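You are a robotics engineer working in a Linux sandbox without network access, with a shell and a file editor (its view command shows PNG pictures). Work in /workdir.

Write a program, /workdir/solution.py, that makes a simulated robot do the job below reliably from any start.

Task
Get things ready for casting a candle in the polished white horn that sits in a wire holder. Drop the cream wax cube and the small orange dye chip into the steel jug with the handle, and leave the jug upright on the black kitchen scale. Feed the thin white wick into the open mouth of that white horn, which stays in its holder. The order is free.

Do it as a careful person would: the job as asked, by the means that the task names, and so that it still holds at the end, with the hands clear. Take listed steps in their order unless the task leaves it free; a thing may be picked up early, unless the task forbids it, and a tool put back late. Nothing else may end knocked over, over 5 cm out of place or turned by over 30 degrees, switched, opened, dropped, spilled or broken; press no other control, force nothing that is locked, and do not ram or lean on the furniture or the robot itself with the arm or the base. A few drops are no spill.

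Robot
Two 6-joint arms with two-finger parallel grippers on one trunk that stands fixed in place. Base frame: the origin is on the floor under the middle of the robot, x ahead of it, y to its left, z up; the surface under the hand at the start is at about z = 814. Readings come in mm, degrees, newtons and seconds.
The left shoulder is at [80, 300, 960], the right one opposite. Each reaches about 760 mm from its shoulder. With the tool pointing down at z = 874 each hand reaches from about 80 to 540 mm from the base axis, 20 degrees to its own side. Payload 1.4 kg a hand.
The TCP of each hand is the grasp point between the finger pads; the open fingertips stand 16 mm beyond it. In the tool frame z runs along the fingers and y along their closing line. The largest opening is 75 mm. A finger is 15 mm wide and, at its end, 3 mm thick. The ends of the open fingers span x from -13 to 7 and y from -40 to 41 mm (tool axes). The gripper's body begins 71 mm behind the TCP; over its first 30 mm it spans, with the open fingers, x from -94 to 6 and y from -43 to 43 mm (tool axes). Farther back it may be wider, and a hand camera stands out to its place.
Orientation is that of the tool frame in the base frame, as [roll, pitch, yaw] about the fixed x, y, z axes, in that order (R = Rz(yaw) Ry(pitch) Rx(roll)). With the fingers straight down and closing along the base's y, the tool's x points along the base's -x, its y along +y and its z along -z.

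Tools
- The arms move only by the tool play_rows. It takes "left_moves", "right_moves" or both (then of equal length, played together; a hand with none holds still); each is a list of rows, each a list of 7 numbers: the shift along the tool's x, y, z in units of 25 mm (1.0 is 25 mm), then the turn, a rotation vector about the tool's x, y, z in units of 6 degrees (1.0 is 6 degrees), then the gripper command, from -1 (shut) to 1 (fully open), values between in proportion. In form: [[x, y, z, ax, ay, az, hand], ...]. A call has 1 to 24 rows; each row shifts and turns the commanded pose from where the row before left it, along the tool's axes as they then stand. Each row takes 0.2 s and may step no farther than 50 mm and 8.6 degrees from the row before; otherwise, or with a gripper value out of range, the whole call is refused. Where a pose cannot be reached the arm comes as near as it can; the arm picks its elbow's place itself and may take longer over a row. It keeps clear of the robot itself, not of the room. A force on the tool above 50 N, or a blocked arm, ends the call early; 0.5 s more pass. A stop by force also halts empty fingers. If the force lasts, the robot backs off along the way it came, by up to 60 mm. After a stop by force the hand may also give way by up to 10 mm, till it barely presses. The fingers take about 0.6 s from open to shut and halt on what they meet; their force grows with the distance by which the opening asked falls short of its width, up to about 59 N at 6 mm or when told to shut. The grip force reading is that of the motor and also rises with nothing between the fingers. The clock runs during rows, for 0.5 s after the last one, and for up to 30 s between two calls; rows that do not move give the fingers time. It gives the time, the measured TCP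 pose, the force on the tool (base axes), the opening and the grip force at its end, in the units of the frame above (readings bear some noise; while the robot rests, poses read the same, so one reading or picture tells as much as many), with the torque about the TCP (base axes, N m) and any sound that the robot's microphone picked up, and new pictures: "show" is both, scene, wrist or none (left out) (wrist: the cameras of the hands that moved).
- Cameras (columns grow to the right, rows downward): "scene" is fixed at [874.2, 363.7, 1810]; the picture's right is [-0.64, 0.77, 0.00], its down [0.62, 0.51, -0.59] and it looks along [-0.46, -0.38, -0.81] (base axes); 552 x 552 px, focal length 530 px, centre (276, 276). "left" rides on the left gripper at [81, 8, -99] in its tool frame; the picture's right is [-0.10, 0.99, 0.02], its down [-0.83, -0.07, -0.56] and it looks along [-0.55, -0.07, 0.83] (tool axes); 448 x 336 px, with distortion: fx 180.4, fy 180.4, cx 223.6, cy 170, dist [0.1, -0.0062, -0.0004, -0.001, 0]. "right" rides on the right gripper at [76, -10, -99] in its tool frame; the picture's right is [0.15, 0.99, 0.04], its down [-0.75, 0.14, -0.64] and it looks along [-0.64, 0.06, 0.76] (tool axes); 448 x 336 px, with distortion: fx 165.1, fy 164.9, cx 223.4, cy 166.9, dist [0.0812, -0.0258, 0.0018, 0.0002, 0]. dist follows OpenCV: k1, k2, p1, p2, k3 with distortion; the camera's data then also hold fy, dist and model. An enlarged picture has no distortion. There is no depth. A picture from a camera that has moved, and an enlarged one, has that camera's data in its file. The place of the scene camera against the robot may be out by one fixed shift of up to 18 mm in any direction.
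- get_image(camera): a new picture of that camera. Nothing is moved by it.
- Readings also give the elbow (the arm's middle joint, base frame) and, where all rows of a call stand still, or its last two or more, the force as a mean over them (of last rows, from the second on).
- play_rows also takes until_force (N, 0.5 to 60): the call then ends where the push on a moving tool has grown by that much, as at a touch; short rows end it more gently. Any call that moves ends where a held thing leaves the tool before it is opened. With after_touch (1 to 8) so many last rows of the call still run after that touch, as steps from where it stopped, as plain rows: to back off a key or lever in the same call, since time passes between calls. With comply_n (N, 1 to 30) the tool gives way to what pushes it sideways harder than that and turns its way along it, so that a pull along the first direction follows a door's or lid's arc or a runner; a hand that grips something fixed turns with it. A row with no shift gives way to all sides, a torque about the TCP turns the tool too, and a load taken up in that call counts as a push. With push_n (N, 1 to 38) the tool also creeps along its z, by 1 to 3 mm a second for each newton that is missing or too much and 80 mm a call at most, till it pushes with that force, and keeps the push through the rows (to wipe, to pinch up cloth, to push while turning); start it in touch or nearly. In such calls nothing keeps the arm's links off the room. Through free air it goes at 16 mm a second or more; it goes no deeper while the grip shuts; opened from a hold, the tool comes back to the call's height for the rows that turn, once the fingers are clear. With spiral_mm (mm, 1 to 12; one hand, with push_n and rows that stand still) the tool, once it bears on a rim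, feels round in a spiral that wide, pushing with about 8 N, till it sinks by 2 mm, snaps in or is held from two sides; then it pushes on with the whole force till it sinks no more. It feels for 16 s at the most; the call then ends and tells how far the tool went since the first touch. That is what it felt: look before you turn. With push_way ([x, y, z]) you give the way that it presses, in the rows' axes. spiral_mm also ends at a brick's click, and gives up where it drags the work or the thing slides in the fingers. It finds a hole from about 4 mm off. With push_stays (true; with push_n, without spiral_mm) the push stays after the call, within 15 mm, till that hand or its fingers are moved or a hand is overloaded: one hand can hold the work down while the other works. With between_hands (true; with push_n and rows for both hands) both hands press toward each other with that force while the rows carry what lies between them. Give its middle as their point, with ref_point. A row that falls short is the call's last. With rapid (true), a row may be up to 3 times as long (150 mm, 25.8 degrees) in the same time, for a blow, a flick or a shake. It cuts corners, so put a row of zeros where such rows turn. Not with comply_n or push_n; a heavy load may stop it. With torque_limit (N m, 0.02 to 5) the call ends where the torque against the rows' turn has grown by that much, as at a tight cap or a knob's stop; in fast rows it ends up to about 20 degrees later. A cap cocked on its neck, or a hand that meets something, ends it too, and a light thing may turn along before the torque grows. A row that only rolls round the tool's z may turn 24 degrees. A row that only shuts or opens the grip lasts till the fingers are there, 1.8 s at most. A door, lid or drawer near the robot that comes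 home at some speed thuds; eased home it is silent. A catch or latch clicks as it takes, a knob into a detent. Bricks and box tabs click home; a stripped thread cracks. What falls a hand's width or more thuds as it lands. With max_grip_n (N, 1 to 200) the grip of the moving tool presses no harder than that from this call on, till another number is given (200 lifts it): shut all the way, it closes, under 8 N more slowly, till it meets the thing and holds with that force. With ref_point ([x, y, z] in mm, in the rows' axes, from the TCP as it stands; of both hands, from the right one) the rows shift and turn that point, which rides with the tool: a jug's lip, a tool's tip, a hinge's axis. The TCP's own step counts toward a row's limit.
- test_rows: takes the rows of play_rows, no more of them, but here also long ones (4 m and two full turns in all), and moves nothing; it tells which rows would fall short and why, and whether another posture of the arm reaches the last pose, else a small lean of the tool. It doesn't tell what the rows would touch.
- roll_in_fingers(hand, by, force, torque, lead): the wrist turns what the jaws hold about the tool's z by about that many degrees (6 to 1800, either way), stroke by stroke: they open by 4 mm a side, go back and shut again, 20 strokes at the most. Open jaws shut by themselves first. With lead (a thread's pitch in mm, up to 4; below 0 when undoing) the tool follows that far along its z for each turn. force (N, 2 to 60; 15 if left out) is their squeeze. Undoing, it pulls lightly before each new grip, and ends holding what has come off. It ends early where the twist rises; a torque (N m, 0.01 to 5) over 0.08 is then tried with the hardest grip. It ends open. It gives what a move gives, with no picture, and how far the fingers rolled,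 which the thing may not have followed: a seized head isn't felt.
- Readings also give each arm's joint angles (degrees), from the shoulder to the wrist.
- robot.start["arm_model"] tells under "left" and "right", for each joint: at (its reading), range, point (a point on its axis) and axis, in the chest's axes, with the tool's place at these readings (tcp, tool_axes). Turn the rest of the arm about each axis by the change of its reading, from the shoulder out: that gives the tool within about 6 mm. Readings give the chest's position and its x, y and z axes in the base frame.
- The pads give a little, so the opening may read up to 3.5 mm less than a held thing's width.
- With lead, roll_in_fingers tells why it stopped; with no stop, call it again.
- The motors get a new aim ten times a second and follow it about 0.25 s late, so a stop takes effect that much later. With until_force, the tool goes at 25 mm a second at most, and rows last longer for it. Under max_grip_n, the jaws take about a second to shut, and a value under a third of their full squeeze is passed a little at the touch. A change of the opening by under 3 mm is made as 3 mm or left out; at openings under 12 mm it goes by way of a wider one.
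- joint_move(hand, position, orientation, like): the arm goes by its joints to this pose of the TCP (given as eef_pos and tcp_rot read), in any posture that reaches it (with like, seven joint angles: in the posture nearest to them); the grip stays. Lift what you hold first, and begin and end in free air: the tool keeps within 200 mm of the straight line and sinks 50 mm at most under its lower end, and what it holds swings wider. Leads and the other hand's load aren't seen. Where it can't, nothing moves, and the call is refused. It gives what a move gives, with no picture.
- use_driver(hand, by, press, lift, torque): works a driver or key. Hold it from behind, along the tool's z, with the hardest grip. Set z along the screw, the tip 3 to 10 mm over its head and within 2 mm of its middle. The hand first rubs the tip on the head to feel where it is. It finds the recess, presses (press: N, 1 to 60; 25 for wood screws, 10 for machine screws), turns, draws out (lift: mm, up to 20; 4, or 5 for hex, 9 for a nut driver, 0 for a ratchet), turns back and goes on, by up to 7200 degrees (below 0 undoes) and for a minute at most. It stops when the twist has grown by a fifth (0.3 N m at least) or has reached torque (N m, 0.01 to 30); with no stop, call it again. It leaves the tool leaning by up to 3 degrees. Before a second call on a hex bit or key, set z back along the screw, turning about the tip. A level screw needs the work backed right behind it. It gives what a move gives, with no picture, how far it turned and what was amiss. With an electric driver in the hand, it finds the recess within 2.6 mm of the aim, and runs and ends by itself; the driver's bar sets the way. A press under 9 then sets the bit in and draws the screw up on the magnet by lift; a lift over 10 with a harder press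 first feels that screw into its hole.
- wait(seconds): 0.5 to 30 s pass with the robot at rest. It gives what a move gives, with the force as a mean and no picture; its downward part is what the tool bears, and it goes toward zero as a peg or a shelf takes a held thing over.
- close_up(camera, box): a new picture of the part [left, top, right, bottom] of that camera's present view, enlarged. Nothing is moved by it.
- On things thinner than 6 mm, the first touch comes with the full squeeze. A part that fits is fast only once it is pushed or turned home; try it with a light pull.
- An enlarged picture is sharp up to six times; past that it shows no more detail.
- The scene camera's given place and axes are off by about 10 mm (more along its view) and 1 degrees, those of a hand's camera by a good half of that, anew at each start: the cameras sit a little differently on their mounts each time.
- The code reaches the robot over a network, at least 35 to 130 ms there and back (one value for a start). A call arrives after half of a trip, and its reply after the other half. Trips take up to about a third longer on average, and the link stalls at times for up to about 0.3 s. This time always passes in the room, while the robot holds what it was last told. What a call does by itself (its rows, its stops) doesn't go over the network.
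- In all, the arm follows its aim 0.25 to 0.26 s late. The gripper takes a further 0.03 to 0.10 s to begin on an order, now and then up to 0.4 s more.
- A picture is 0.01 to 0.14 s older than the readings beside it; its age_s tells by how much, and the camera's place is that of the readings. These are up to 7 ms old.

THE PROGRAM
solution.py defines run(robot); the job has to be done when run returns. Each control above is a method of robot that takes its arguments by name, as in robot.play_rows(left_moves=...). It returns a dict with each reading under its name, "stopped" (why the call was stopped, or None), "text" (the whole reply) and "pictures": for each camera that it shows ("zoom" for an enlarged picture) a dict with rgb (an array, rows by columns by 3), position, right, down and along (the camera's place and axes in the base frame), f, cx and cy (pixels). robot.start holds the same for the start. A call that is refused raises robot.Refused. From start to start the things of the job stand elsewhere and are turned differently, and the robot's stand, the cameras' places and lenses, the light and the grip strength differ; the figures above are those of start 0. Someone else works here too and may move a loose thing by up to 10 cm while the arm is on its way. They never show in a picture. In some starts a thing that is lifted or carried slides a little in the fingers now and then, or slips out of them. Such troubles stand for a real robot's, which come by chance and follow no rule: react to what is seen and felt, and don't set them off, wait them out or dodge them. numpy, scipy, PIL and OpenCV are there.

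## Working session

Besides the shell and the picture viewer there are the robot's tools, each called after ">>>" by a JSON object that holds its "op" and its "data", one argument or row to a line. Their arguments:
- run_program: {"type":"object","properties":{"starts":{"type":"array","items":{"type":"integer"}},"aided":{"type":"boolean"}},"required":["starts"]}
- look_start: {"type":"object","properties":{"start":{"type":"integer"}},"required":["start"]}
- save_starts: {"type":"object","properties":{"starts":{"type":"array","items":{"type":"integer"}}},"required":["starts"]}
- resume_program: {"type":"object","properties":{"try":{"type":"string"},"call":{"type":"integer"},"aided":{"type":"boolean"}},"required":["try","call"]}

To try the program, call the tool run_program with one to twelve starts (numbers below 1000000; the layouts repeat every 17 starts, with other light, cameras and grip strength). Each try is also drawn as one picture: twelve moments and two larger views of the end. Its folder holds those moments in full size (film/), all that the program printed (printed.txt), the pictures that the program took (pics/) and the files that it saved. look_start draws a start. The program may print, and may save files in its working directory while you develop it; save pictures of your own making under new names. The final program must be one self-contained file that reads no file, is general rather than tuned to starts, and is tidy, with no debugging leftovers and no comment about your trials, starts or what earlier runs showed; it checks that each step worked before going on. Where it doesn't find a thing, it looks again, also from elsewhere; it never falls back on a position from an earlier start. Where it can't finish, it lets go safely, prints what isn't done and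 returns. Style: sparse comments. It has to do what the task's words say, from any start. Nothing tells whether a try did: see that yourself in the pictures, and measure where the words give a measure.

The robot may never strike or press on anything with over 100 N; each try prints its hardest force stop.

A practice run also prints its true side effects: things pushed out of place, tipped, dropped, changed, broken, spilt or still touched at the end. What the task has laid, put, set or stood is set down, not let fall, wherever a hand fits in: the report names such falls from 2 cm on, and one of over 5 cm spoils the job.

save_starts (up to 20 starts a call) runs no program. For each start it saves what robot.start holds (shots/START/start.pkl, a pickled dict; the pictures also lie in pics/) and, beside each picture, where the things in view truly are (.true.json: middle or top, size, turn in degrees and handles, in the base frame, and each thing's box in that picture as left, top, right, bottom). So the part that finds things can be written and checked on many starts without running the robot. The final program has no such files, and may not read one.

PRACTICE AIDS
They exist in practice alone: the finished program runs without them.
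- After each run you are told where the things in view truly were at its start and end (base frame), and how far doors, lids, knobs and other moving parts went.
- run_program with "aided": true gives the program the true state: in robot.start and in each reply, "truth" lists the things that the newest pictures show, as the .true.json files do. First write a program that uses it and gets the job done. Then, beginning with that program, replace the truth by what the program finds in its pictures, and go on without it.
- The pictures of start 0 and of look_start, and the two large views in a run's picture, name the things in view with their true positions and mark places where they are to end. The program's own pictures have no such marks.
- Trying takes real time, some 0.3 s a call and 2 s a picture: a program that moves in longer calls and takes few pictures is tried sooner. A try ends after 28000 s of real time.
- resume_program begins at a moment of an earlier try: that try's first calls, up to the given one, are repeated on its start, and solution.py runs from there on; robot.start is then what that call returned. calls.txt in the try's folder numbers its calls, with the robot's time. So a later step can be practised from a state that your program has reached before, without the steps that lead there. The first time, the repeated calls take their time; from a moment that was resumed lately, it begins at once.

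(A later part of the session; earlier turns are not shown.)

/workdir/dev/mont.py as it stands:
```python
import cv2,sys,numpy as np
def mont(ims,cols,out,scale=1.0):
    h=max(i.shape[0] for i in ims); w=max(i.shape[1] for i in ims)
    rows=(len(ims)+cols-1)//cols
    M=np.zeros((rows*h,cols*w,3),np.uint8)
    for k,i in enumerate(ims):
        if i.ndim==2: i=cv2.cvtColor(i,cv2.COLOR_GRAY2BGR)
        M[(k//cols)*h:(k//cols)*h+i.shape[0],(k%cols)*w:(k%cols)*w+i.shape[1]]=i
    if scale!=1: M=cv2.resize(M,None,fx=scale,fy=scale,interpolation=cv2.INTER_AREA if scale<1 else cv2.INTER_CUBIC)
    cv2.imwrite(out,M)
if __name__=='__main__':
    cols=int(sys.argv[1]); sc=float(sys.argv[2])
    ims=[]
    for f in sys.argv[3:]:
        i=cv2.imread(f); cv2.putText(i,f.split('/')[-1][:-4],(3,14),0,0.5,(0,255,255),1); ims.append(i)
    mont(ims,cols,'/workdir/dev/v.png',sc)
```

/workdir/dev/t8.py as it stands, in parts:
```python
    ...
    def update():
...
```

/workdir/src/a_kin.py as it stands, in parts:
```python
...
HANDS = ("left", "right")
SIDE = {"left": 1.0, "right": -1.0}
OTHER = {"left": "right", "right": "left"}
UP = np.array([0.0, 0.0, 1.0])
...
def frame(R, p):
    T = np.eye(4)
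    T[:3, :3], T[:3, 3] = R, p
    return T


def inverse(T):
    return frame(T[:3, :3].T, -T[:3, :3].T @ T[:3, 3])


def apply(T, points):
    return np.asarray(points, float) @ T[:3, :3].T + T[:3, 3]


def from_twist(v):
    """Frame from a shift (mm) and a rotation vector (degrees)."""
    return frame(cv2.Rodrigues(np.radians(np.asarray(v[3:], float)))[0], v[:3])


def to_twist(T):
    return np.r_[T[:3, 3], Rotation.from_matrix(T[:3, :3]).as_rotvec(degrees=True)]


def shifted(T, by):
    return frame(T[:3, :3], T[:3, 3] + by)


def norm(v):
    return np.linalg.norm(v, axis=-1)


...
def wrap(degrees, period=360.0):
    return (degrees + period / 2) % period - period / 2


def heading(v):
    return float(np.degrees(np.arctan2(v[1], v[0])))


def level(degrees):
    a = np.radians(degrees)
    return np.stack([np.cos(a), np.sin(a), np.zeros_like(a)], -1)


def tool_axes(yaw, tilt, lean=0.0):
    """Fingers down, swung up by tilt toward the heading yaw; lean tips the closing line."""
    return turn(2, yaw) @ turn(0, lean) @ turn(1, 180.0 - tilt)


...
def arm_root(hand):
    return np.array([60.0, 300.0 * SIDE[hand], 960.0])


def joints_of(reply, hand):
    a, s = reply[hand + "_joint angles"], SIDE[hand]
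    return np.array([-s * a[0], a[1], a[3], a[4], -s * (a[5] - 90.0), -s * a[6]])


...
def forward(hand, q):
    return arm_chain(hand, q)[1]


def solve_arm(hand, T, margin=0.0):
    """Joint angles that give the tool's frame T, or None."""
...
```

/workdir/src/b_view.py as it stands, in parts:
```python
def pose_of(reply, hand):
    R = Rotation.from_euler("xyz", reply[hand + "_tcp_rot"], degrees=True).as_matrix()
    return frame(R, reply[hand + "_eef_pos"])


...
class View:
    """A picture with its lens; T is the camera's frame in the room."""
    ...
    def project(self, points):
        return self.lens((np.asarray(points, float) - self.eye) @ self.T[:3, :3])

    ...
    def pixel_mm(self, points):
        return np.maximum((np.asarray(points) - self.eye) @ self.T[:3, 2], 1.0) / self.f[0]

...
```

```bash
cd /workdir
cat > dev/aided1.py <<'E'

import pickle, time
np.set_printoptions(precision=1,suppress=True,linewidth=200)
LOGF=open('log.txt','w')
def log(*a): print(*a,file=LOGF,flush=True)

class Rig:
    def __init__(s, robot):
        s.robot=robot; s.now=robot.start
        s.aim={h:solve_arm(h,pose_of(s.now,h),-5) for h in HANDS}; s.grip={h:1.0 for h in HANDS}; s.log=[]; s.T={}
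        for c,p in robot.start['pictures'].items(): s.keep(p,c,None,'start',robot.start)
    def keep(s,p,cam,box,tag,r):
        for t in r.get('truth',[]): s.T[t['name']]=t
        p=dict(p); p.update(cam=cam,box=box,tag=tag,truth=dict(s.T),now={k:v for k,v in s.now.items() if k not in('pictures','truth')})
        s.log.append(p)
    def tool(s,h): return pose_of(s.now,h)
    def follow(s,paths,speed=35,**kw):
        n=1;dense={}
        for h,Q in paths.items():
            Q=np.array([s.aim[h]]+list(Q)); t=np.linspace(0,len(Q)-1,8*len(Q)-7)
            D=np.array([np.interp(t,np.arange(len(Q)),c) for c in Q.T]).T
            P=[forward(h,q) for q in D]; d=np.array([to_twist(inverse(a)@b) for a,b in zip(P,P[1:])])
            cost=np.r_[0,np.cumsum(np.maximum(norm(d[:,:3]),norm(d[:,3:])*5)+1e-9)]
            dense[h]=(cost/cost[-1],D); n=max(n,int(np.ceil(cost[-1]/speed)))
        w=np.r_[.3,.7,np.ones(n-2),.7,.3] if n>2 else np.ones(n)
        at=np.r_[0,np.cumsum(w)]/w.sum(); rows={}
        for h,(c,D) in dense.items():
            P=[forward(h,q) for q in np.array([np.interp(at,c,x) for x in D.T]).T]
            rows[h]=[[*map(float,to_twist(inverse(a)@b)/[25,25,25,6,6,6]),s.grip[h]] for a,b in zip(P,P[1:])]
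            s.aim[h]=D[-1]
        for i in range(0,len(w),24):
            s.now=s.robot.play_rows(**{h+'_moves':r[i:i+24] for h,r in rows.items()},**kw)
            extra=[l for l in s.now['text'].split('\n') if not l.startswith(('left_','right_','chest','time_s','left joints','right joints'))]
            if extra: log('   !!',s.now['stopped'],extra)
            if s.now['stopped']:
                for h in paths: s.aim[h]=solve_arm(h,s.tool(h),-5)
                return False
        return True
    def line(s,h,T,speed=15,**kw):
        A=forward(h,s.aim[h]); d=to_twist(inverse(A)@T)
        return s.follow({h:[solve_arm(h,A@from_twist(d*t),-2) for t in np.linspace(0,1,6)[1:]]},speed,**kw)
    def settle(s,h,T,n=3):
        for i in range(n):
            e=T[:3,3]-s.tool(h)[:3,3]; log('     settle',e)
            if norm(e)<1.3: return
            s.line(h,shifted(forward(h,s.aim[h]),e*0.9))
        log('     settled',T[:3,3]-s.tool(h)[:3,3])
    def jaws(s,h,mm,**kw):
        s.grip[h]=mm/37.5-1; s.follow({h:[s.aim[h]]},**kw); s.say(h,'jaws %d'%mm)
    def say(s,h,tag):
        log(tag,s.now['time_s'],h,'pos',s.tool(h)[:3,3],'lag',s.tool(h)[:3,3]-forward(h,s.aim[h])[:3,3],'F',s.now[h+'_ft_force'],'open',s.now[h+'_opening'],s.now[h+'_finger_force'])
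    def snap(s,cam,box=None,tag=''):
        r=s.robot.close_up(camera=cam,box=box) if box else s.robot.get_image(camera=cam)
        s.keep(r['pictures']['zoom' if box else cam],cam,box,tag,r)
    def zoom(s,cam,X,radius,tag):
        v=View(s.robot.start['pictures'][cam],cam,s.robot.start)
        if cam!='scene': v.T=s.tool(cam)@inverse(pose_of(s.robot.start,cam))@v.T
        uv=v.project(X); hh=np.clip(radius/v.pixel_mm(X),v.size[1]/12,v.size[1]/2)*v.size/v.size[1]
        uv=np.clip(uv,hh,v.size-hh)
        s.snap(cam,[int(round(a)) for a in (*(uv-hh),*(uv+hh))],tag)
    def show(s,*names):
        for n in names: t=s.T[n]; log('   T',n,t['centre'],t['yaw'],t['tilt'],t['foot_top_z'],t['size'])

def perch(hand,swing,tilt,r,yaw):
    s=SIDE[hand]
    for z in range(1250,900,-5):
        q=solve_arm(hand,frame(tool_axes(s*yaw,tilt),(arm_root(hand)+r*level(s*swing))*[1,1,0]+z*UP))
        if q is not None: return q
STANCES=[(10,32,300,-30),(-20,20,280,-5),(-55,26,340,-10)]
def home(h): return perch(h,5,30,290,5)
def azim(h,p): return heading(np.array(p)-arm_root(h))
def near(p): return min(HANDS,key=lambda h:norm(np.array(p)-arm_root(h)))

def survey(g):
    g.follow({h:[solve_arm(h,frame(tool_axes(0,4),g.tool(h)[:3,3]+[0,0,45])),solve_arm(h,frame(tool_axes(0,16),g.tool(h)[:3,3]+[0,0,125]))] for h in HANDS})
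    for k in range(3):
        g.follow({'left':[perch('left',*STANCES[k])],'right':[perch('right',*STANCES[2-k])]})
        for h in HANDS:
            g.snap(h,tag='survey')
            g.snap(h,[0,0,240,180],tag='surveyL'); g.snap(h,[208,0,448,180],tag='surveyR')
    g.follow({h:[home(h)] for h in HANDS})
    g.snap('scene',tag='survey'); g.zoom('scene',[520,-40,860],400,'surveyZ')
    for h in HANDS: g.snap(h,tag='home')

def wick(g):
    w=g.T['tabbed wick']; H=g.T['polished horn']
    mouth=np.array(H['centre'])+level(H['yaw'])*(-H['size'][0]/2+H['size'][1]/2); mouth[2]=H['foot_top_z'][1]
    for c in ('scene',)+HANDS: g.zoom(c,mouth-40*UP,90,'horn'); g.zoom(c,w['centre'],80,'wick')
    h=near(mouth); P=np.array([*w['centre'][:2],w['foot_top_z'][1]-16]); L=w['size'][2]-16
    R=tool_axes(azim(h,P),58); G=frame(R,P-R[:,2]*5)
    g.grip[h]=0.2
    g.follow({h:[solve_arm(h,shifted(G,-90*R[:,2]+90*UP)),solve_arm(h,shifted(G,-70*R[:,2]+20*UP))]})
    g.snap(h,tag='wick_pre'); g.zoom(h,w['centre'],70,'wick_pre'); g.show('tabbed wick')
    w=g.T['tabbed wick']; P=np.array([*w['centre'][:2],w['foot_top_z'][1]-16]); G=frame(R,P-R[:,2]*5)
    g.line(h,shifted(G,-35*R[:,2])); g.snap(h,tag='wick_pre2'); g.show('tabbed wick')
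    g.line(h,G); g.settle(h,G); g.snap(h,tag='wick_at'); g.show('tabbed wick')
    g.jaws(h,0); g.snap(h,tag='wick_shut'); g.show('tabbed wick')
    g.line(h,shifted(G,60*UP)); g.say(h,'lift')
    yaw=azim(h,mouth)
    def hold(tab,lean):
        R=tool_axes(yaw,58+lean); d=tool_axes(yaw,lean)[:,2]
        return frame(R,tab-d*L-R[:,2]*5)
    lean=next(a for a in range(15,60,3) if solve_arm(h,hold(mouth+20*UP,a),3) is not None); log('lean',lean)
    E=hold(mouth+20*UP,lean)
    g.follow({h:[solve_arm(h,shifted(G,100*UP-80*level(yaw))),solve_arm(h,shifted(E,-80*level(yaw))),solve_arm(h,E)]},25); g.settle(h,E); g.say(h,'over')
    for c in ('scene',)+HANDS: g.zoom(c,mouth+40*UP,90,'over')
    g.snap(h,tag='over'); g.show('tabbed wick')
    g.line(h,hold(mouth-10*UP,lean),8)
    l2=next(a for a in range(15,60,2) if solve_arm(h,hold(mouth-5*level(yaw)+tool_axes(yaw,a)[:,2]*(L-20),a),1) is not None); log('lean',l2)
    g.line(h,hold(mouth-5*level(yaw)+tool_axes(yaw,l2)[:,2]*(L-20),l2),8); g.say(h,'in')
    for c in ('scene',OTHER[h]): g.zoom(c,mouth,90,'in')
    g.show('tabbed wick')
    g.jaws(h,25)
    g.line(h,shifted(forward(h,g.aim[h]),25*UP-70*level(yaw)))
    for c in ('scene',OTHER[h]): g.zoom(c,mouth,60,'out')
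    g.show('tabbed wick','polished horn')
    g.follow({h:[home(h)]})

def jug_of(g):
    J=g.T['big wax jug']; c=np.array(J['centre'])-level(J['yaw'])*(J['size'][0]-J['size'][1])/2; c[2]=J['foot_top_z'][1]
    return c,J['yaw'],J['size'][2]

def bit(g,name):
    for attempt in range(3):
        t=g.T[name]; P=np.array(t['centre']); rim=jug_of(g)[0]
        for c in ('scene',)+HANDS: g.zoom(c,P,60,name)
        h=near(rim)
        if norm(P-arm_root(h))>610: log('skip',name); return
        yaw=azim(h,P)+wrap(t['yaw']-azim(h,P),90)
        def G(tilt):
            R=tool_axes(yaw,tilt); T=frame(R,P-R[:,2]*8); T[2,3]+=t['foot_top_z'][0]+(2 if name=='dye chip' else 6)-apply(T,[7,0,16])[2]; return T
        tilt=next((a for a in range(5,38,3) if all(solve_arm(h,shifted(G(a),z*UP),2) is not None for z in(0,110))),None)
        if tilt is None: log('skip',name); return
        T=G(tilt); g.grip[h]=(t['size'][0]+24)/37.5-1; log(name,h,'tilt',tilt)
        g.follow({h:[perch(h,SIDE[h]*azim(h,P),30,340,SIDE[h]*azim(h,P)),solve_arm(h,shifted(T,110*UP))]})
        g.snap(h,tag=name+'_pre'); g.zoom(h,P,50,name+'_pre'); g.show(name)
        g.line(h,shifted(T,35*UP)); g.snap(h,tag=name+'_pre2'); g.zoom(h,P,40,name+'_pre2'); g.show(name)
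        if norm(P-g.T[name]['centre'])>3: log('MOVED'); g.line(h,shifted(T,110*UP)); continue
        g.settle(h,shifted(T,35*UP),1); g.line(h,shifted(forward(h,g.aim[h]),-35*UP),10); g.settle(h,T,2); g.zoom(h,P,40,name+'_at'); g.say(h,'at')
        g.jaws(h,0,max_grip_n=20); g.line(h,shifted(T,110*UP)); g.say(h,'lift'); g.zoom(h,g.tool(h)[:3,3],40,name+'_held'); g.show(name)
        def D(tilt):
            R=tool_axes(azim(h,rim),tilt); return frame(R,rim-R[:,2]*8-3*UP)
        tilt=next(a for a in range(15,80,3) if all(solve_arm(h,shifted(D(a),z*UP),2) is not None for z in(0,70)))
        g.follow({h:[perch(h,SIDE[h]*azim(h,P),30,420,SIDE[h]*azim(h,P)),solve_arm(h,shifted(D(tilt),70*UP))]}); g.say(h,'overjug')
        g.snap(h,tag='overjug'); g.zoom(h,rim,80,'overjug'); g.show(name,'big wax jug')
        if g.now[h+'_opening']<5: log('LOST'); continue
        rim=jug_of(g)[0]; g.line(h,shifted(D(tilt),30*UP))
        g.line(h,D(tilt)); g.jaws(h,t['size'][0]+12); g.line(h,shifted(D(tilt),70*UP)); g.zoom(h,rim,80,'dropped'); g.show(name,'big wax jug')
        g.follow({h:[home(h)]}); return

def jug(g):
    rim,hy,height=jug_of(g); pan=np.array(g.T['kitchen scale pan']['top']); r=38*height/126
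    for c in ('scene',)+HANDS: g.zoom(c,rim-40*UP,110,'jug'); g.zoom(c,pan,130,'scale')
    best=[]
    for h in HANDS:
        for dy in range(-50,51,10):
            for side in(1,-1):
                yaw=azim(h,rim)+dy; a=yaw+90*side
                if not 55<abs(wrap(a-hy))<125: continue
                for tilt in range(15,70,5):
                    R=tool_axes(yaw,tilt,side*LEAN); G=frame(R,rim+r*level(a)-R[:,2]*6-8*UP)
                    y2=azim(h,pan); R2=tool_axes(y2,tilt,side*LEAN); D=frame(R2,pan+height*UP+r*level(y2+90*side)-R2[:,2]*6-8*UP)
                    if all(solve_arm(h,shifted(T,z*UP),3) is not None for T in(G,D) for z in(0,60)):
                        best.append((tilt+abs(dy)*.2,h,G,D,tilt)); break
    _,h,G,D,tilt=min(best,key=lambda b:b[0]); log('jug',h,tilt)
    g.grip[h]=34/37.5-1
    g.follow({h:[perch(h,SIDE[h]*azim(h,rim),35,340,SIDE[h]*azim(h,rim)),solve_arm(h,shifted(G,60*UP))]})
    g.snap(h,tag='jug_pre'); g.zoom(h,rim,80,'jug_pre'); g.show('big wax jug')
    if norm(jug_of(g)[0]-rim)>4: log('MOVED'); return jug(g)
    g.line(h,G,10); g.settle(h,G); g.snap(h,tag='jug_at'); g.show('big wax jug'); g.jaws(h,0,max_grip_n=200); g.zoom('scene',rim-40*UP,130,'jug_shut'); g.show('big wax jug')
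    g.line(h,shifted(G,20*UP),8); g.say(h,'lift20'); g.snap(h,tag='jug_lift'); g.show('big wax jug')
    g.line(h,shifted(G,55*UP),8); g.say(h,'lift55'); g.zoom('scene',rim,130,'jug_lift'); g.show('big wax jug')
    g.line(h,shifted(D,38*UP),15); g.say(h,'carried'); g.zoom('scene',pan+80*UP,130,'jug_carried'); g.snap(h,tag='jug_carried'); g.show('big wax jug')
    for z in(20,12,6,0,-6):
        g.line(h,shifted(D,z*UP),5); g.say(h,'down%d'%z); g.snap(h,tag='jug_down'); g.show('big wax jug')
    g.jaws(h,30); g.line(h,shifted(D,60*UP),10); g.snap(h,tag='jug_left'); g.show('big wax jug')
    g.follow({h:[perch(h,SIDE[h]*azim(h,pan),35,340,SIDE[h]*azim(h,pan)),home(h)]})
    for c in ('scene',)+HANDS: g.zoom(c,pan+70*UP,130,'end')
LEAN=0
def run(robot):
    g=Rig(robot)
    try:
        survey(g); wick(g); bit(g,'wax cube'); bit(g,'dye chip'); jug(g)
    finally:
        pickle.dump(g.log,open('log.pkl','wb'))
E
cat src/a_kin.py src/b_view.py dev/aided1.py > solution.py
```

```text
(no output)
```

>>> {"op": "run_program", "data": {
  "starts": [13,7],
  "aided": true
}}

```text
start 13: the program ran to its end; ended at 127 s after 151 calls; force stops 0; side effects: none; picture: runs/004_start13/film.png
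truly, at the start (base frame, mm): wax cube middle [354.0, 30.0, 815.0], turned -164.0 degrees; big wax jug middle [367.0, 205.0, 866.0], turned 152.0 degrees; dye chip middle [424.0, 55.0, 808.0], turned 65.0 degrees; kitchen scale pan top [473.0, -161.0, 820.0], turned -83.0 degrees; tabbed wick middle [568.0, -11.0, 855.0], turned -83.0 degrees; polished horn middle [743.0, 89.0, 941.0], turned 17.0 degrees; kitchen scale tare button middle [381.0, -225.0, 821.0], slid to -0.0 (shut 0.0, open 2.0); funnel middle [443.0, 424.0, 863.0], turned 74.0 degrees; dye tray middle [505.0, 268.0, 807.0], turned -134.0 degrees; kitchen scale middle [456.0, -163.0, 812.0], turned -83.0 degrees; cow horn middle [396.0, -552.0, 821.0], turned -98.0 degrees; slotted wick bar middle [602.0, -229.0, 805.0], turned -101.0 degrees; slotted wick bar middle [600.0, -89.0, 805.0], turned -81.0 degrees; lighter button middle [651.0, -132.0, 826.0], slid to -0.0 (shut 0.0, open 6.0); stirring stick middle [495.0, 594.0, 805.0], turned -68.0 degrees; lighter safety slide middle [650.0, -105.0, 824.0], slid to -0.0 (shut 0.0, open 6.0)
truly, at the end (base frame, mm): big wax jug middle [459.0, -156.0, 883.0], turned 121.0 degrees; tabbed wick middle [655.0, 60.0, 987.0], turned -60.0 degrees; polished horn middle [743.0, 88.0, 941.0], turned 17.0 degrees; kitchen scale tare button middle [381.0, -225.0, 821.0], slid to -0.0 (shut 0.0, open 2.0); funnel middle [443.0, 424.0, 863.0], turned 74.0 degrees; cow horn middle [396.0, -552.0, 821.0], turned -98.0 degrees; kitchen scale middle [456.0, -163.0, 812.0], turned -83.0 degrees; dye tray middle [505.0, 268.0, 807.0], turned -134.0 degrees; slotted wick bar middle [602.0, -229.0, 805.0], turned -101.0 degrees
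truly, parts that move: kitchen scale tare button slides from 0 (shut) to 2 (open) mm: -0 at the start, -0 to -0 on the way, -0 at the end; lighter button slides from 0 (shut) to 6 (open) mm: -0 at the start, -0 to -0 on the way, -0 at the end; lighter safety slide slides from 0 (shut) to 6 (open) mm: -0 at the start, -0 to -0 on the way, -0 at the end

start 7: the program ran to its end; ended at 145 s after 153 calls; force stops 0; side effects: none; picture: runs/004_start7/film.png
truly, at the start (base frame, mm): wax cube middle [420.0, -21.0, 812.0], turned -68.0 degrees; big wax jug middle [483.0, 286.0, 863.0], turned 151.0 degrees; dye chip middle [544.0, 92.0, 804.0], turned 135.0 degrees; kitchen scale pan top [537.0, -118.0, 817.0], turned -79.0 degrees; tabbed wick middle [651.0, -20.0, 851.0], turned -104.0 degrees; polished horn middle [817.0, 11.0, 938.0], turned 6.0 degrees; kitchen scale tare button middle [451.0, -189.0, 818.0], slid to -0.0 (shut 0.0, open 2.0); funnel middle [510.0, -387.0, 859.0], turned -176.0 degrees; cow horn middle [381.0, -537.0, 817.0], turned -108.0 degrees; linseed oil bottle middle [583.0, 442.0, 870.0], turned -175.0 degrees; kitchen scale middle [521.0, -122.0, 808.0], turned -79.0 degrees; oil bottle cap middle [583.0, 442.0, 936.0], turned -175.0 degrees; dye tray middle [649.0, 274.0, 804.0], turned -95.0 degrees; slotted wick bar middle [650.0, -252.0, 802.0], turned -102.0 degrees; slotted wick bar middle [663.0, -121.0, 802.0], turned -92.0 degrees; lighter button middle [706.0, -180.0, 823.0], slid to -0.0 (shut 0.0, open 6.0)
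truly, at the end (base frame, mm): big wax jug middle [534.0, -88.0, 880.0], turned 106.0 degrees; kitchen scale pan top [537.0, -118.0, 817.0], turned -79.0 degrees; tabbed wick middle [723.0, 5.0, 983.0], turned -93.0 degrees; polished horn middle [816.0, 11.0, 938.0], turned 6.0 degrees; oil bottle cap middle [583.0, 442.0, 936.0], turned -175.0 degrees; funnel middle [510.0, -387.0, 859.0], turned -176.0 degrees; cow horn middle [381.0, -537.0, 817.0], turned -108.0 degrees; kitchen scale tare button middle [451.0, -189.0, 818.0], slid to -0.0 (shut 0.0, open 2.0); linseed oil bottle middle [583.0, 442.0, 870.0], turned -175.0 degrees; kitchen scale middle [521.0, -122.0, 808.0], turned -79.0 degrees
truly, parts that move: kitchen scale tare button slides from 0 (shut) to 2 (open) mm: -0 at the start, -0 to -0 on the way, -0 at the end; lighter button slides from 0 (shut) to 6 (open) mm: -0 at the start, -0 to -0 on the way, -0 at the end; lighter safety slide slides from 0 (shut) to 6 (open) mm: -0 at the start, -0 to -0 on the way, -0 at the end
```

```bash
cd /workdir; grep -v "settle " runs/004_start7/log.txt | sed 's/\.0//g' | cut -c1-150 | uniq; cat > dev/tags.py <<'E'
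import pickle,cv2,sys,re
sys.path.insert(0,'/workdir/dev')
from mont import mont
L=pickle.load(open(f'/workdir/runs/{sys.argv[1]}/log.pkl','rb'))
ims=[]
for i,p in enumerate(L):
    if re.fullmatch(sys.argv[2],p['tag']) or re.fullmatch(sys.argv[2],p['tag']+':'+p['cam']) or re.fullmatch(sys.argv[2],str(i)):
        im=p['rgb'][...,::-1]
        im=cv2.resize(im,(336,336),interpolation=cv2.INTER_AREA) if p['cam']=='scene' else im[::-1,::-1].copy()
        cv2.putText(im,f"{i} {p['tag']} {p['cam']}",(3,14),0,0.5,(0,255,255),1); ims.append(im)
mont(ims,int(sys.argv[3]) if len(sys.argv)>3 else 4,'/workdir/dev/v.png',float(sys.argv[4]) if len(sys.argv)>4 else 1)
E
python3 dev/tags.py 004_start7 'horn|wick_pre|wick_shut|over|jug|jug_at|jug_lift:scene'
```

```text
   T tabbed wick [651, -20, 851] -104 0 [800, 903] [14, 14, 103]
     settled [1.1 0.3 4.2]
   T tabbed wick [651, -20, 851] -104 0 [800, 903] [14, 14, 103]
jaws 0 28.2 left pos [646.4 -18.6 883.6] lag [2.6 1.9 6.5] F [-0.9, 1.1, 0.5] open 1.2 58.9
   T tabbed wick [653, -16, 851] -103 3 [800, 903] [14, 14, 103]
lift 30.4 left pos [647.5 -16.9 936.4] lag [  0.2   1.1 -13.2] F [-0.3, 0.5, -2.4] open 1.2 59.2
lean 24
     settled [ 0.1 -0.   1.4]
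over 36.8 left pos [ 697.    18.6 1128.8] lag [-3.6  0.2  5.2] F [-9, 3.6, -2.9] open 1.2 59.4
   T tabbed wick [711, 10, 1098] -99 24 [1048, 1148] [14, 14, 103]
lean 19
in 41.5 left pos [ 717.     7.9 1058.9] lag [-2.  -1.   8.9] F [-10.6, 3.3, -2.8] open 1.2 59.1
   T tabbed wick [729, 3, 1026] -99 19 [975, 1077] [14, 14, 103]
jaws 25 42.9 left pos [ 717.7    8.3 1056.4] lag [-1.3 -0.6  6.4] F [-3.6, 0.3, 0.9] open 25.2 0.1
   T tabbed wick [723, 5, 983] -93 14 [932, 1035] [14, 14, 103]
   T polished horn [816, 11, 938] 6 1 [846, 1030] [222, 55, 182]
wax cube left tilt 11
   T wax cube [420, -21, 812] -68 0 [800, 824] [29, 29, 25]
     settled [ 0.2 -0.8  1.2]
at 60.1 left pos [419.4 -19.5 822.9] lag [1.7 0.3 4.6] F [5.7, -5, 1] open 53.2 0
jaws 0 62.9 left pos [418.  -19.7 820.9] lag [0.3 0.1 2.6] F [-5, 3.3, 0.8] open 28.2 17
lift 65.6 left pos [419.9 -19.4 933.8] lag [0.5 0.2 0.8] F [-5.9, 6.1, -2.1] open 28.2 16.4
   T wax cube [425, -22, 925] -70 0 [913, 937] [29, 29, 25]
overjug 69.9 left pos [ 499.7  274.9 1004.5] lag [-0.9 -0.3  4.8] F [6.4, -1.1, 3.5] open 28.2 15.7
   T wax cube [506, 273, 995] -6 3 [981, 1008] [29, 29, 25]
   T big wax jug [483, 286, 863] 151 0 [800, 925] [143, 98, 126]
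   !! None ['heard: thud']
jaws 41 74.5 left pos [499.6 274.7 923.9] lag [-1.  -0.5 -5.8] F [0.8, -0.3, -1.4] open 41.2 0.1
   T wax cube [507, 283, 817] 2 0 [804, 829] [29, 29, 25]
   T big wax jug [483, 286, 863] 151 0 [800, 925] [143, 98, 126]
dye chip left tilt 20
   T dye chip [544, 92, 804] 135 0 [800, 809] [14, 14, 10]
     settled [ 0.5 -0.3  0.7]
     settled [-0.8  0.2 -1.7]
at 90.8 left pos [542.9  93.7 821.1] lag [ 2.8 -0.7  9.7] F [6.7, -3.4, 4.6] open 38 0
jaws 0 93.6 left pos [538.7  90.5 820.2] lag [-1.4 -3.9  8.8] F [-0.5, -0.3, 3.3] open 13.8 17.1
lift 96.2 left pos [541.4  91.1 932.5] lag [-0.7 -2.8  3.1] F [-7.8, 1.4, -2.4] open 13.8 17.2
   T dye chip [542, 91, 915] 132 3 [910, 920] [14, 14, 10]
overjug 99.8 left pos [ 499.8  274.3 1004. ] lag [-0.8 -0.9  4.3] F [2.8, 0.1, 2.4] open 13.6 16.9
   T dye chip [501, 273, 989] 174 5 [984, 995] [14, 14, 10]
   T big wax jug [483, 286, 863] 151 0 [800, 925] [143, 98, 126]
jaws 26 104.4 left pos [498.6 274.7 923.8] lag [-2.  -0.5 -5.9] F [-0.3, -0.4, -0.8] open 25.6 0
   T dye chip [498, 274, 834] 170 0 [829, 839] [14, 14, 10]
   T big wax jug [483, 286, 863] 151 0 [800, 925] [143, 98, 126]
jug left 50
   T big wax jug [483, 286, 863] 151 0 [800, 925] [143, 98, 126]
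jaws 0 117.6 left pos [500.3 312.9 921.4] lag [ 0.7 -1.   4.9] F [0.1, -0.8, 2.7] open 7.2 58.7
   T big wax jug [479, 285, 864] 142 2 [798, 929] [143, 98, 126]
lift20 119.6 left pos [494.2 313.1 923.6] lag [ -6.   -0.2 -17.3] F [0.2, -0.2, -5.5] open 7.2 58.7
   T big wax jug [470, 286, 866] 142 3 [799, 933] [143, 98, 126]
lift55 121.8 left pos [485.4 313.7 945.1] lag [-14.8   0.4 -30.8] F [3.3, -0.9, -7.2] open 7.2 59
   T big wax jug [458, 287, 888] 142 6 [817, 960] [143, 98, 126]
carried 129.3 left pos [552.2 -75.2 952.8] lag [ -6.4  11.2 -24.1] F [-11.2, 8.9, -7.5] open 7.2 59.7
   T big wax jug [518, -73, 892] 105 6 [820, 963] [143, 98, 126]
down20 131.4 left pos [557.7 -79.8 945.8] lag [ -0.9   6.6 -13.1] F [4, -2.5, 0.2] open 7.2 59.1
   T big wax jug [525, -79, 883] 105 4 [815, 952] [143, 98, 126]
down12 132.6 left pos [559.1 -81.1 945.1] lag [ 0.5  5.3 -5.8] F [6.2, -4.1, 2.7] open 7.2 59.4
   T big wax jug [528, -81, 882] 105 3 [816, 949] [143, 98, 126]
down6 133.8 left pos [560.9 -83.3 944.2] lag [ 2.3  3.1 -0.7] F [6.5, -4.6, 2.5] open 7.2 58.7
   T big wax jug [531, -84, 881] 105 2 [816, 947] [143, 98, 126]
down0 135 left pos [562.3 -84.1 943.4] lag [3.7 2.3 4.5] F [5.5, -5.2, 3.7] open 7.2 59.6
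   T big wax jug [532, -86, 880] 105 1 [816, 944] [143, 98, 126]
down-6 136.2 left pos [563.6 -85.6 943. ] lag [ 5.   0.8 10.1] F [9, -7.2, 5.8] open 7.2 59.1
   T big wax jug [534, -87, 880] 105 0 [817, 943] [143, 98, 126]
jaws 30 137.4 left pos [563.8 -85.7 942.9] lag [ 5.2  0.7 10. ] F [5.4, -2.9, 2.1] open 30.2 0.2
   T big wax jug [534, -88, 880] 106 0 [817, 942] [143, 98, 126]
```

View /workdir/dev/v.png

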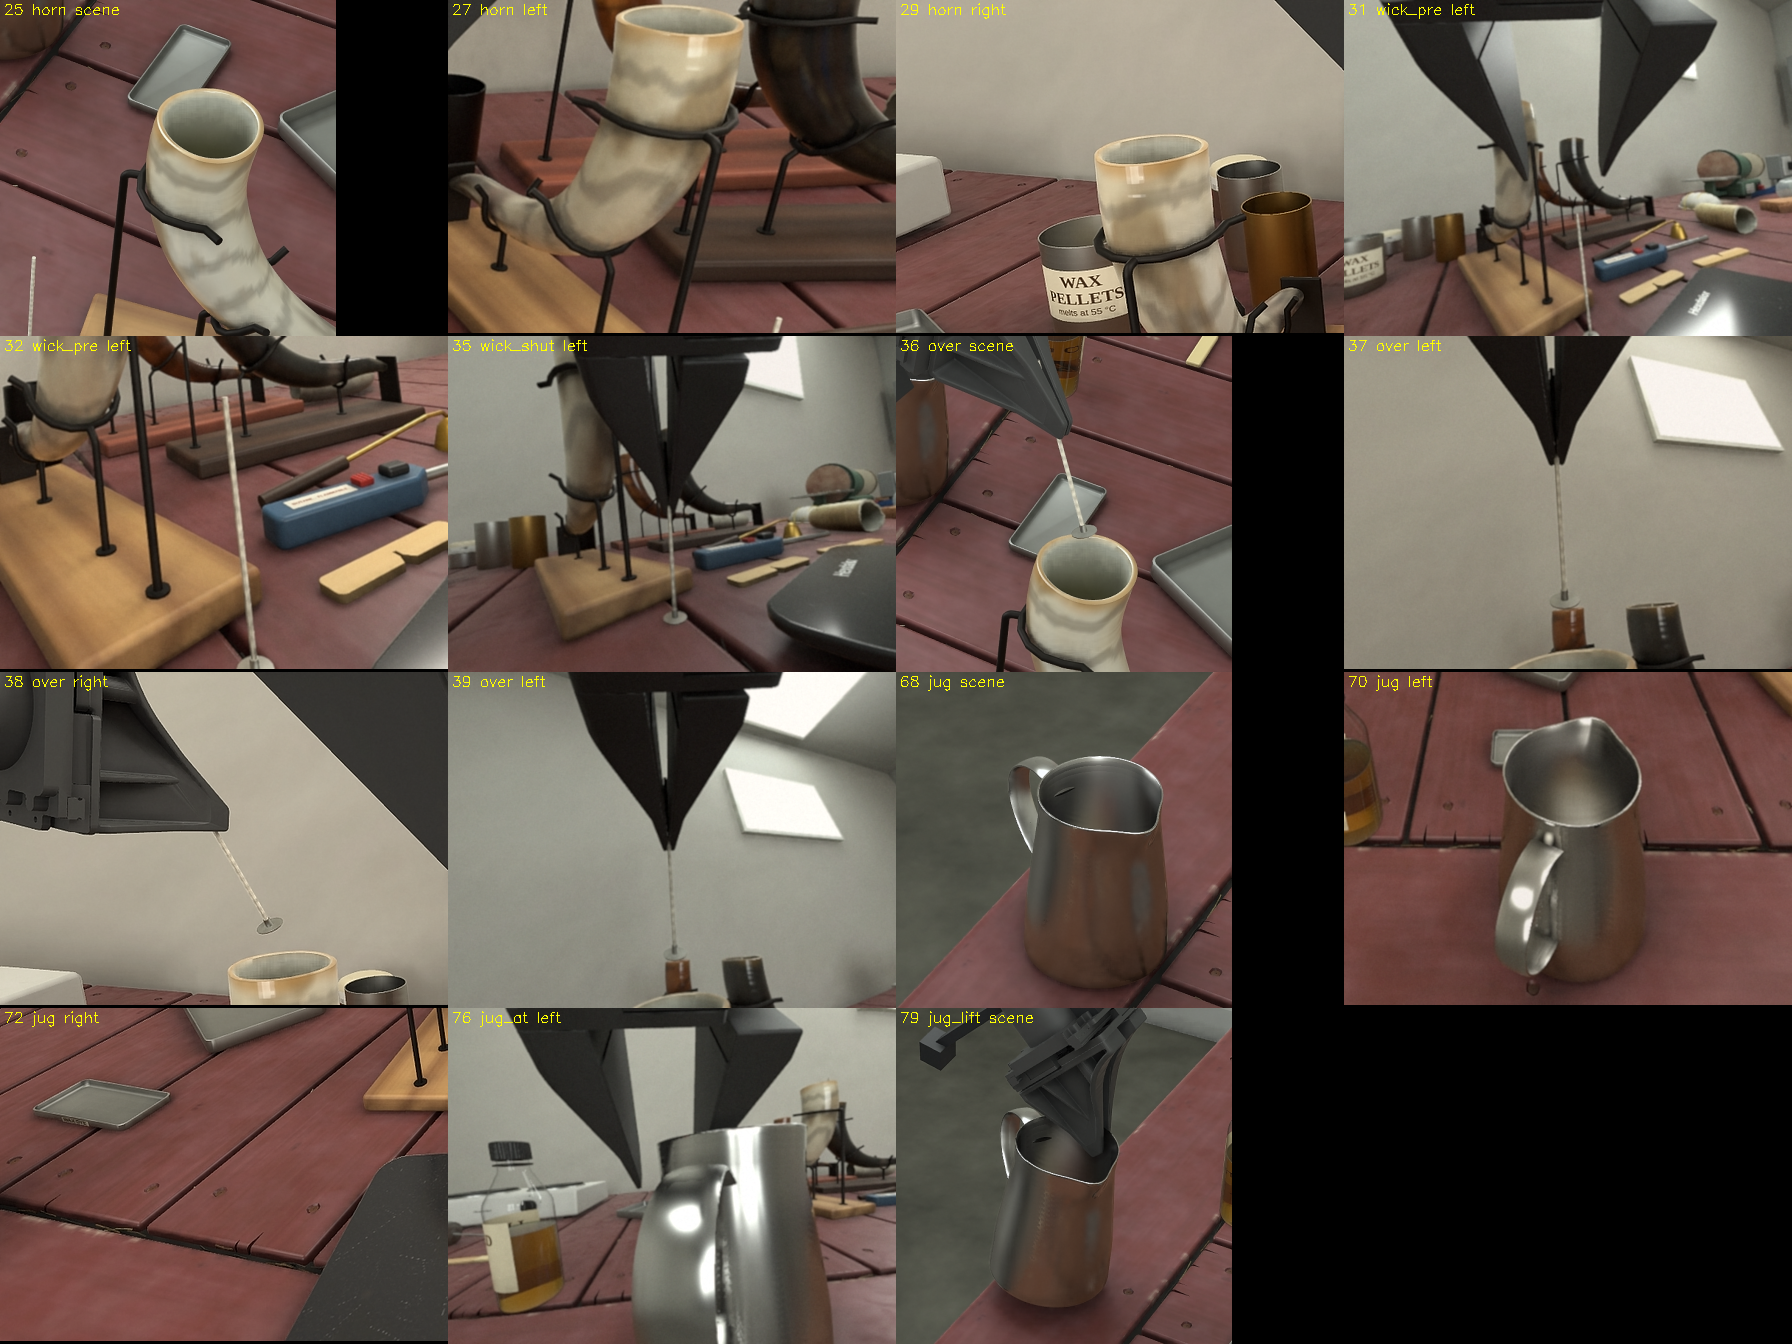

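```bash
cd /workdir
python3 - <<'E'
s=open('/workdir/dev/aided1.py').read()
s=s.replace("""        survey(g); wick(g); bit(g,'wax cube'); bit(g,'dye chip'); jug(g)
""","""        survey(g)
        for f,a in [(wick,()),(bit,('wax cube',)),(bit,('dye chip',)),(jug,()),(bit,('wax cube',)),(bit,('dye chip',))]:
            if a and norm(np.array(g.T[a[0]]['centre'][:2])-jug_of(g)[0][:2])<45 or a in DONE: continue
            try: f(g,*a)
            except Exception as e:
                log('ERR',f.__name__,repr(e))
                for h in HANDS:
                    q=solve_arm(h,shifted(forward(h,g.aim[h]),50*UP))
                    g.follow({h:([] if q is None else [q])+[home(h)]})
""").replace("LEAN=0","LEAN=0; DONE=[]").replace("g.follow({h:[home(h)]}); return","g.follow({h:[home(h)]}); DONE.append((name,)); return")
s=s.replace("""    g.line(h,shifted(G,55*UP),8); g.say(h,'lift55');""","""    g.line(h,shifted(G,55*UP),8); g.say(h,'lift55'); log('qlag',joints_of(g.now,h)-g.aim[h],g.aim[h]);""")
s=s.replace("g.say(h,'carried');","g.say(h,'carried'); log('qlag',joints_of(g.now,h)-g.aim[h],g.aim[h]);").replace("shifted(D,38*UP),15","shifted(D,45*UP),15")
s=s.replace("g.say(h,'down%d'%z); g.snap(h,tag='jug_down'); g.show('big wax jug')","g.say(h,'down%d'%z)")
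open('/workdir/dev/aided1.py','w').write(s)
E
cat src/a_kin.py src/b_view.py dev/aided1.py > solution.py
```

```text
(no output)
```

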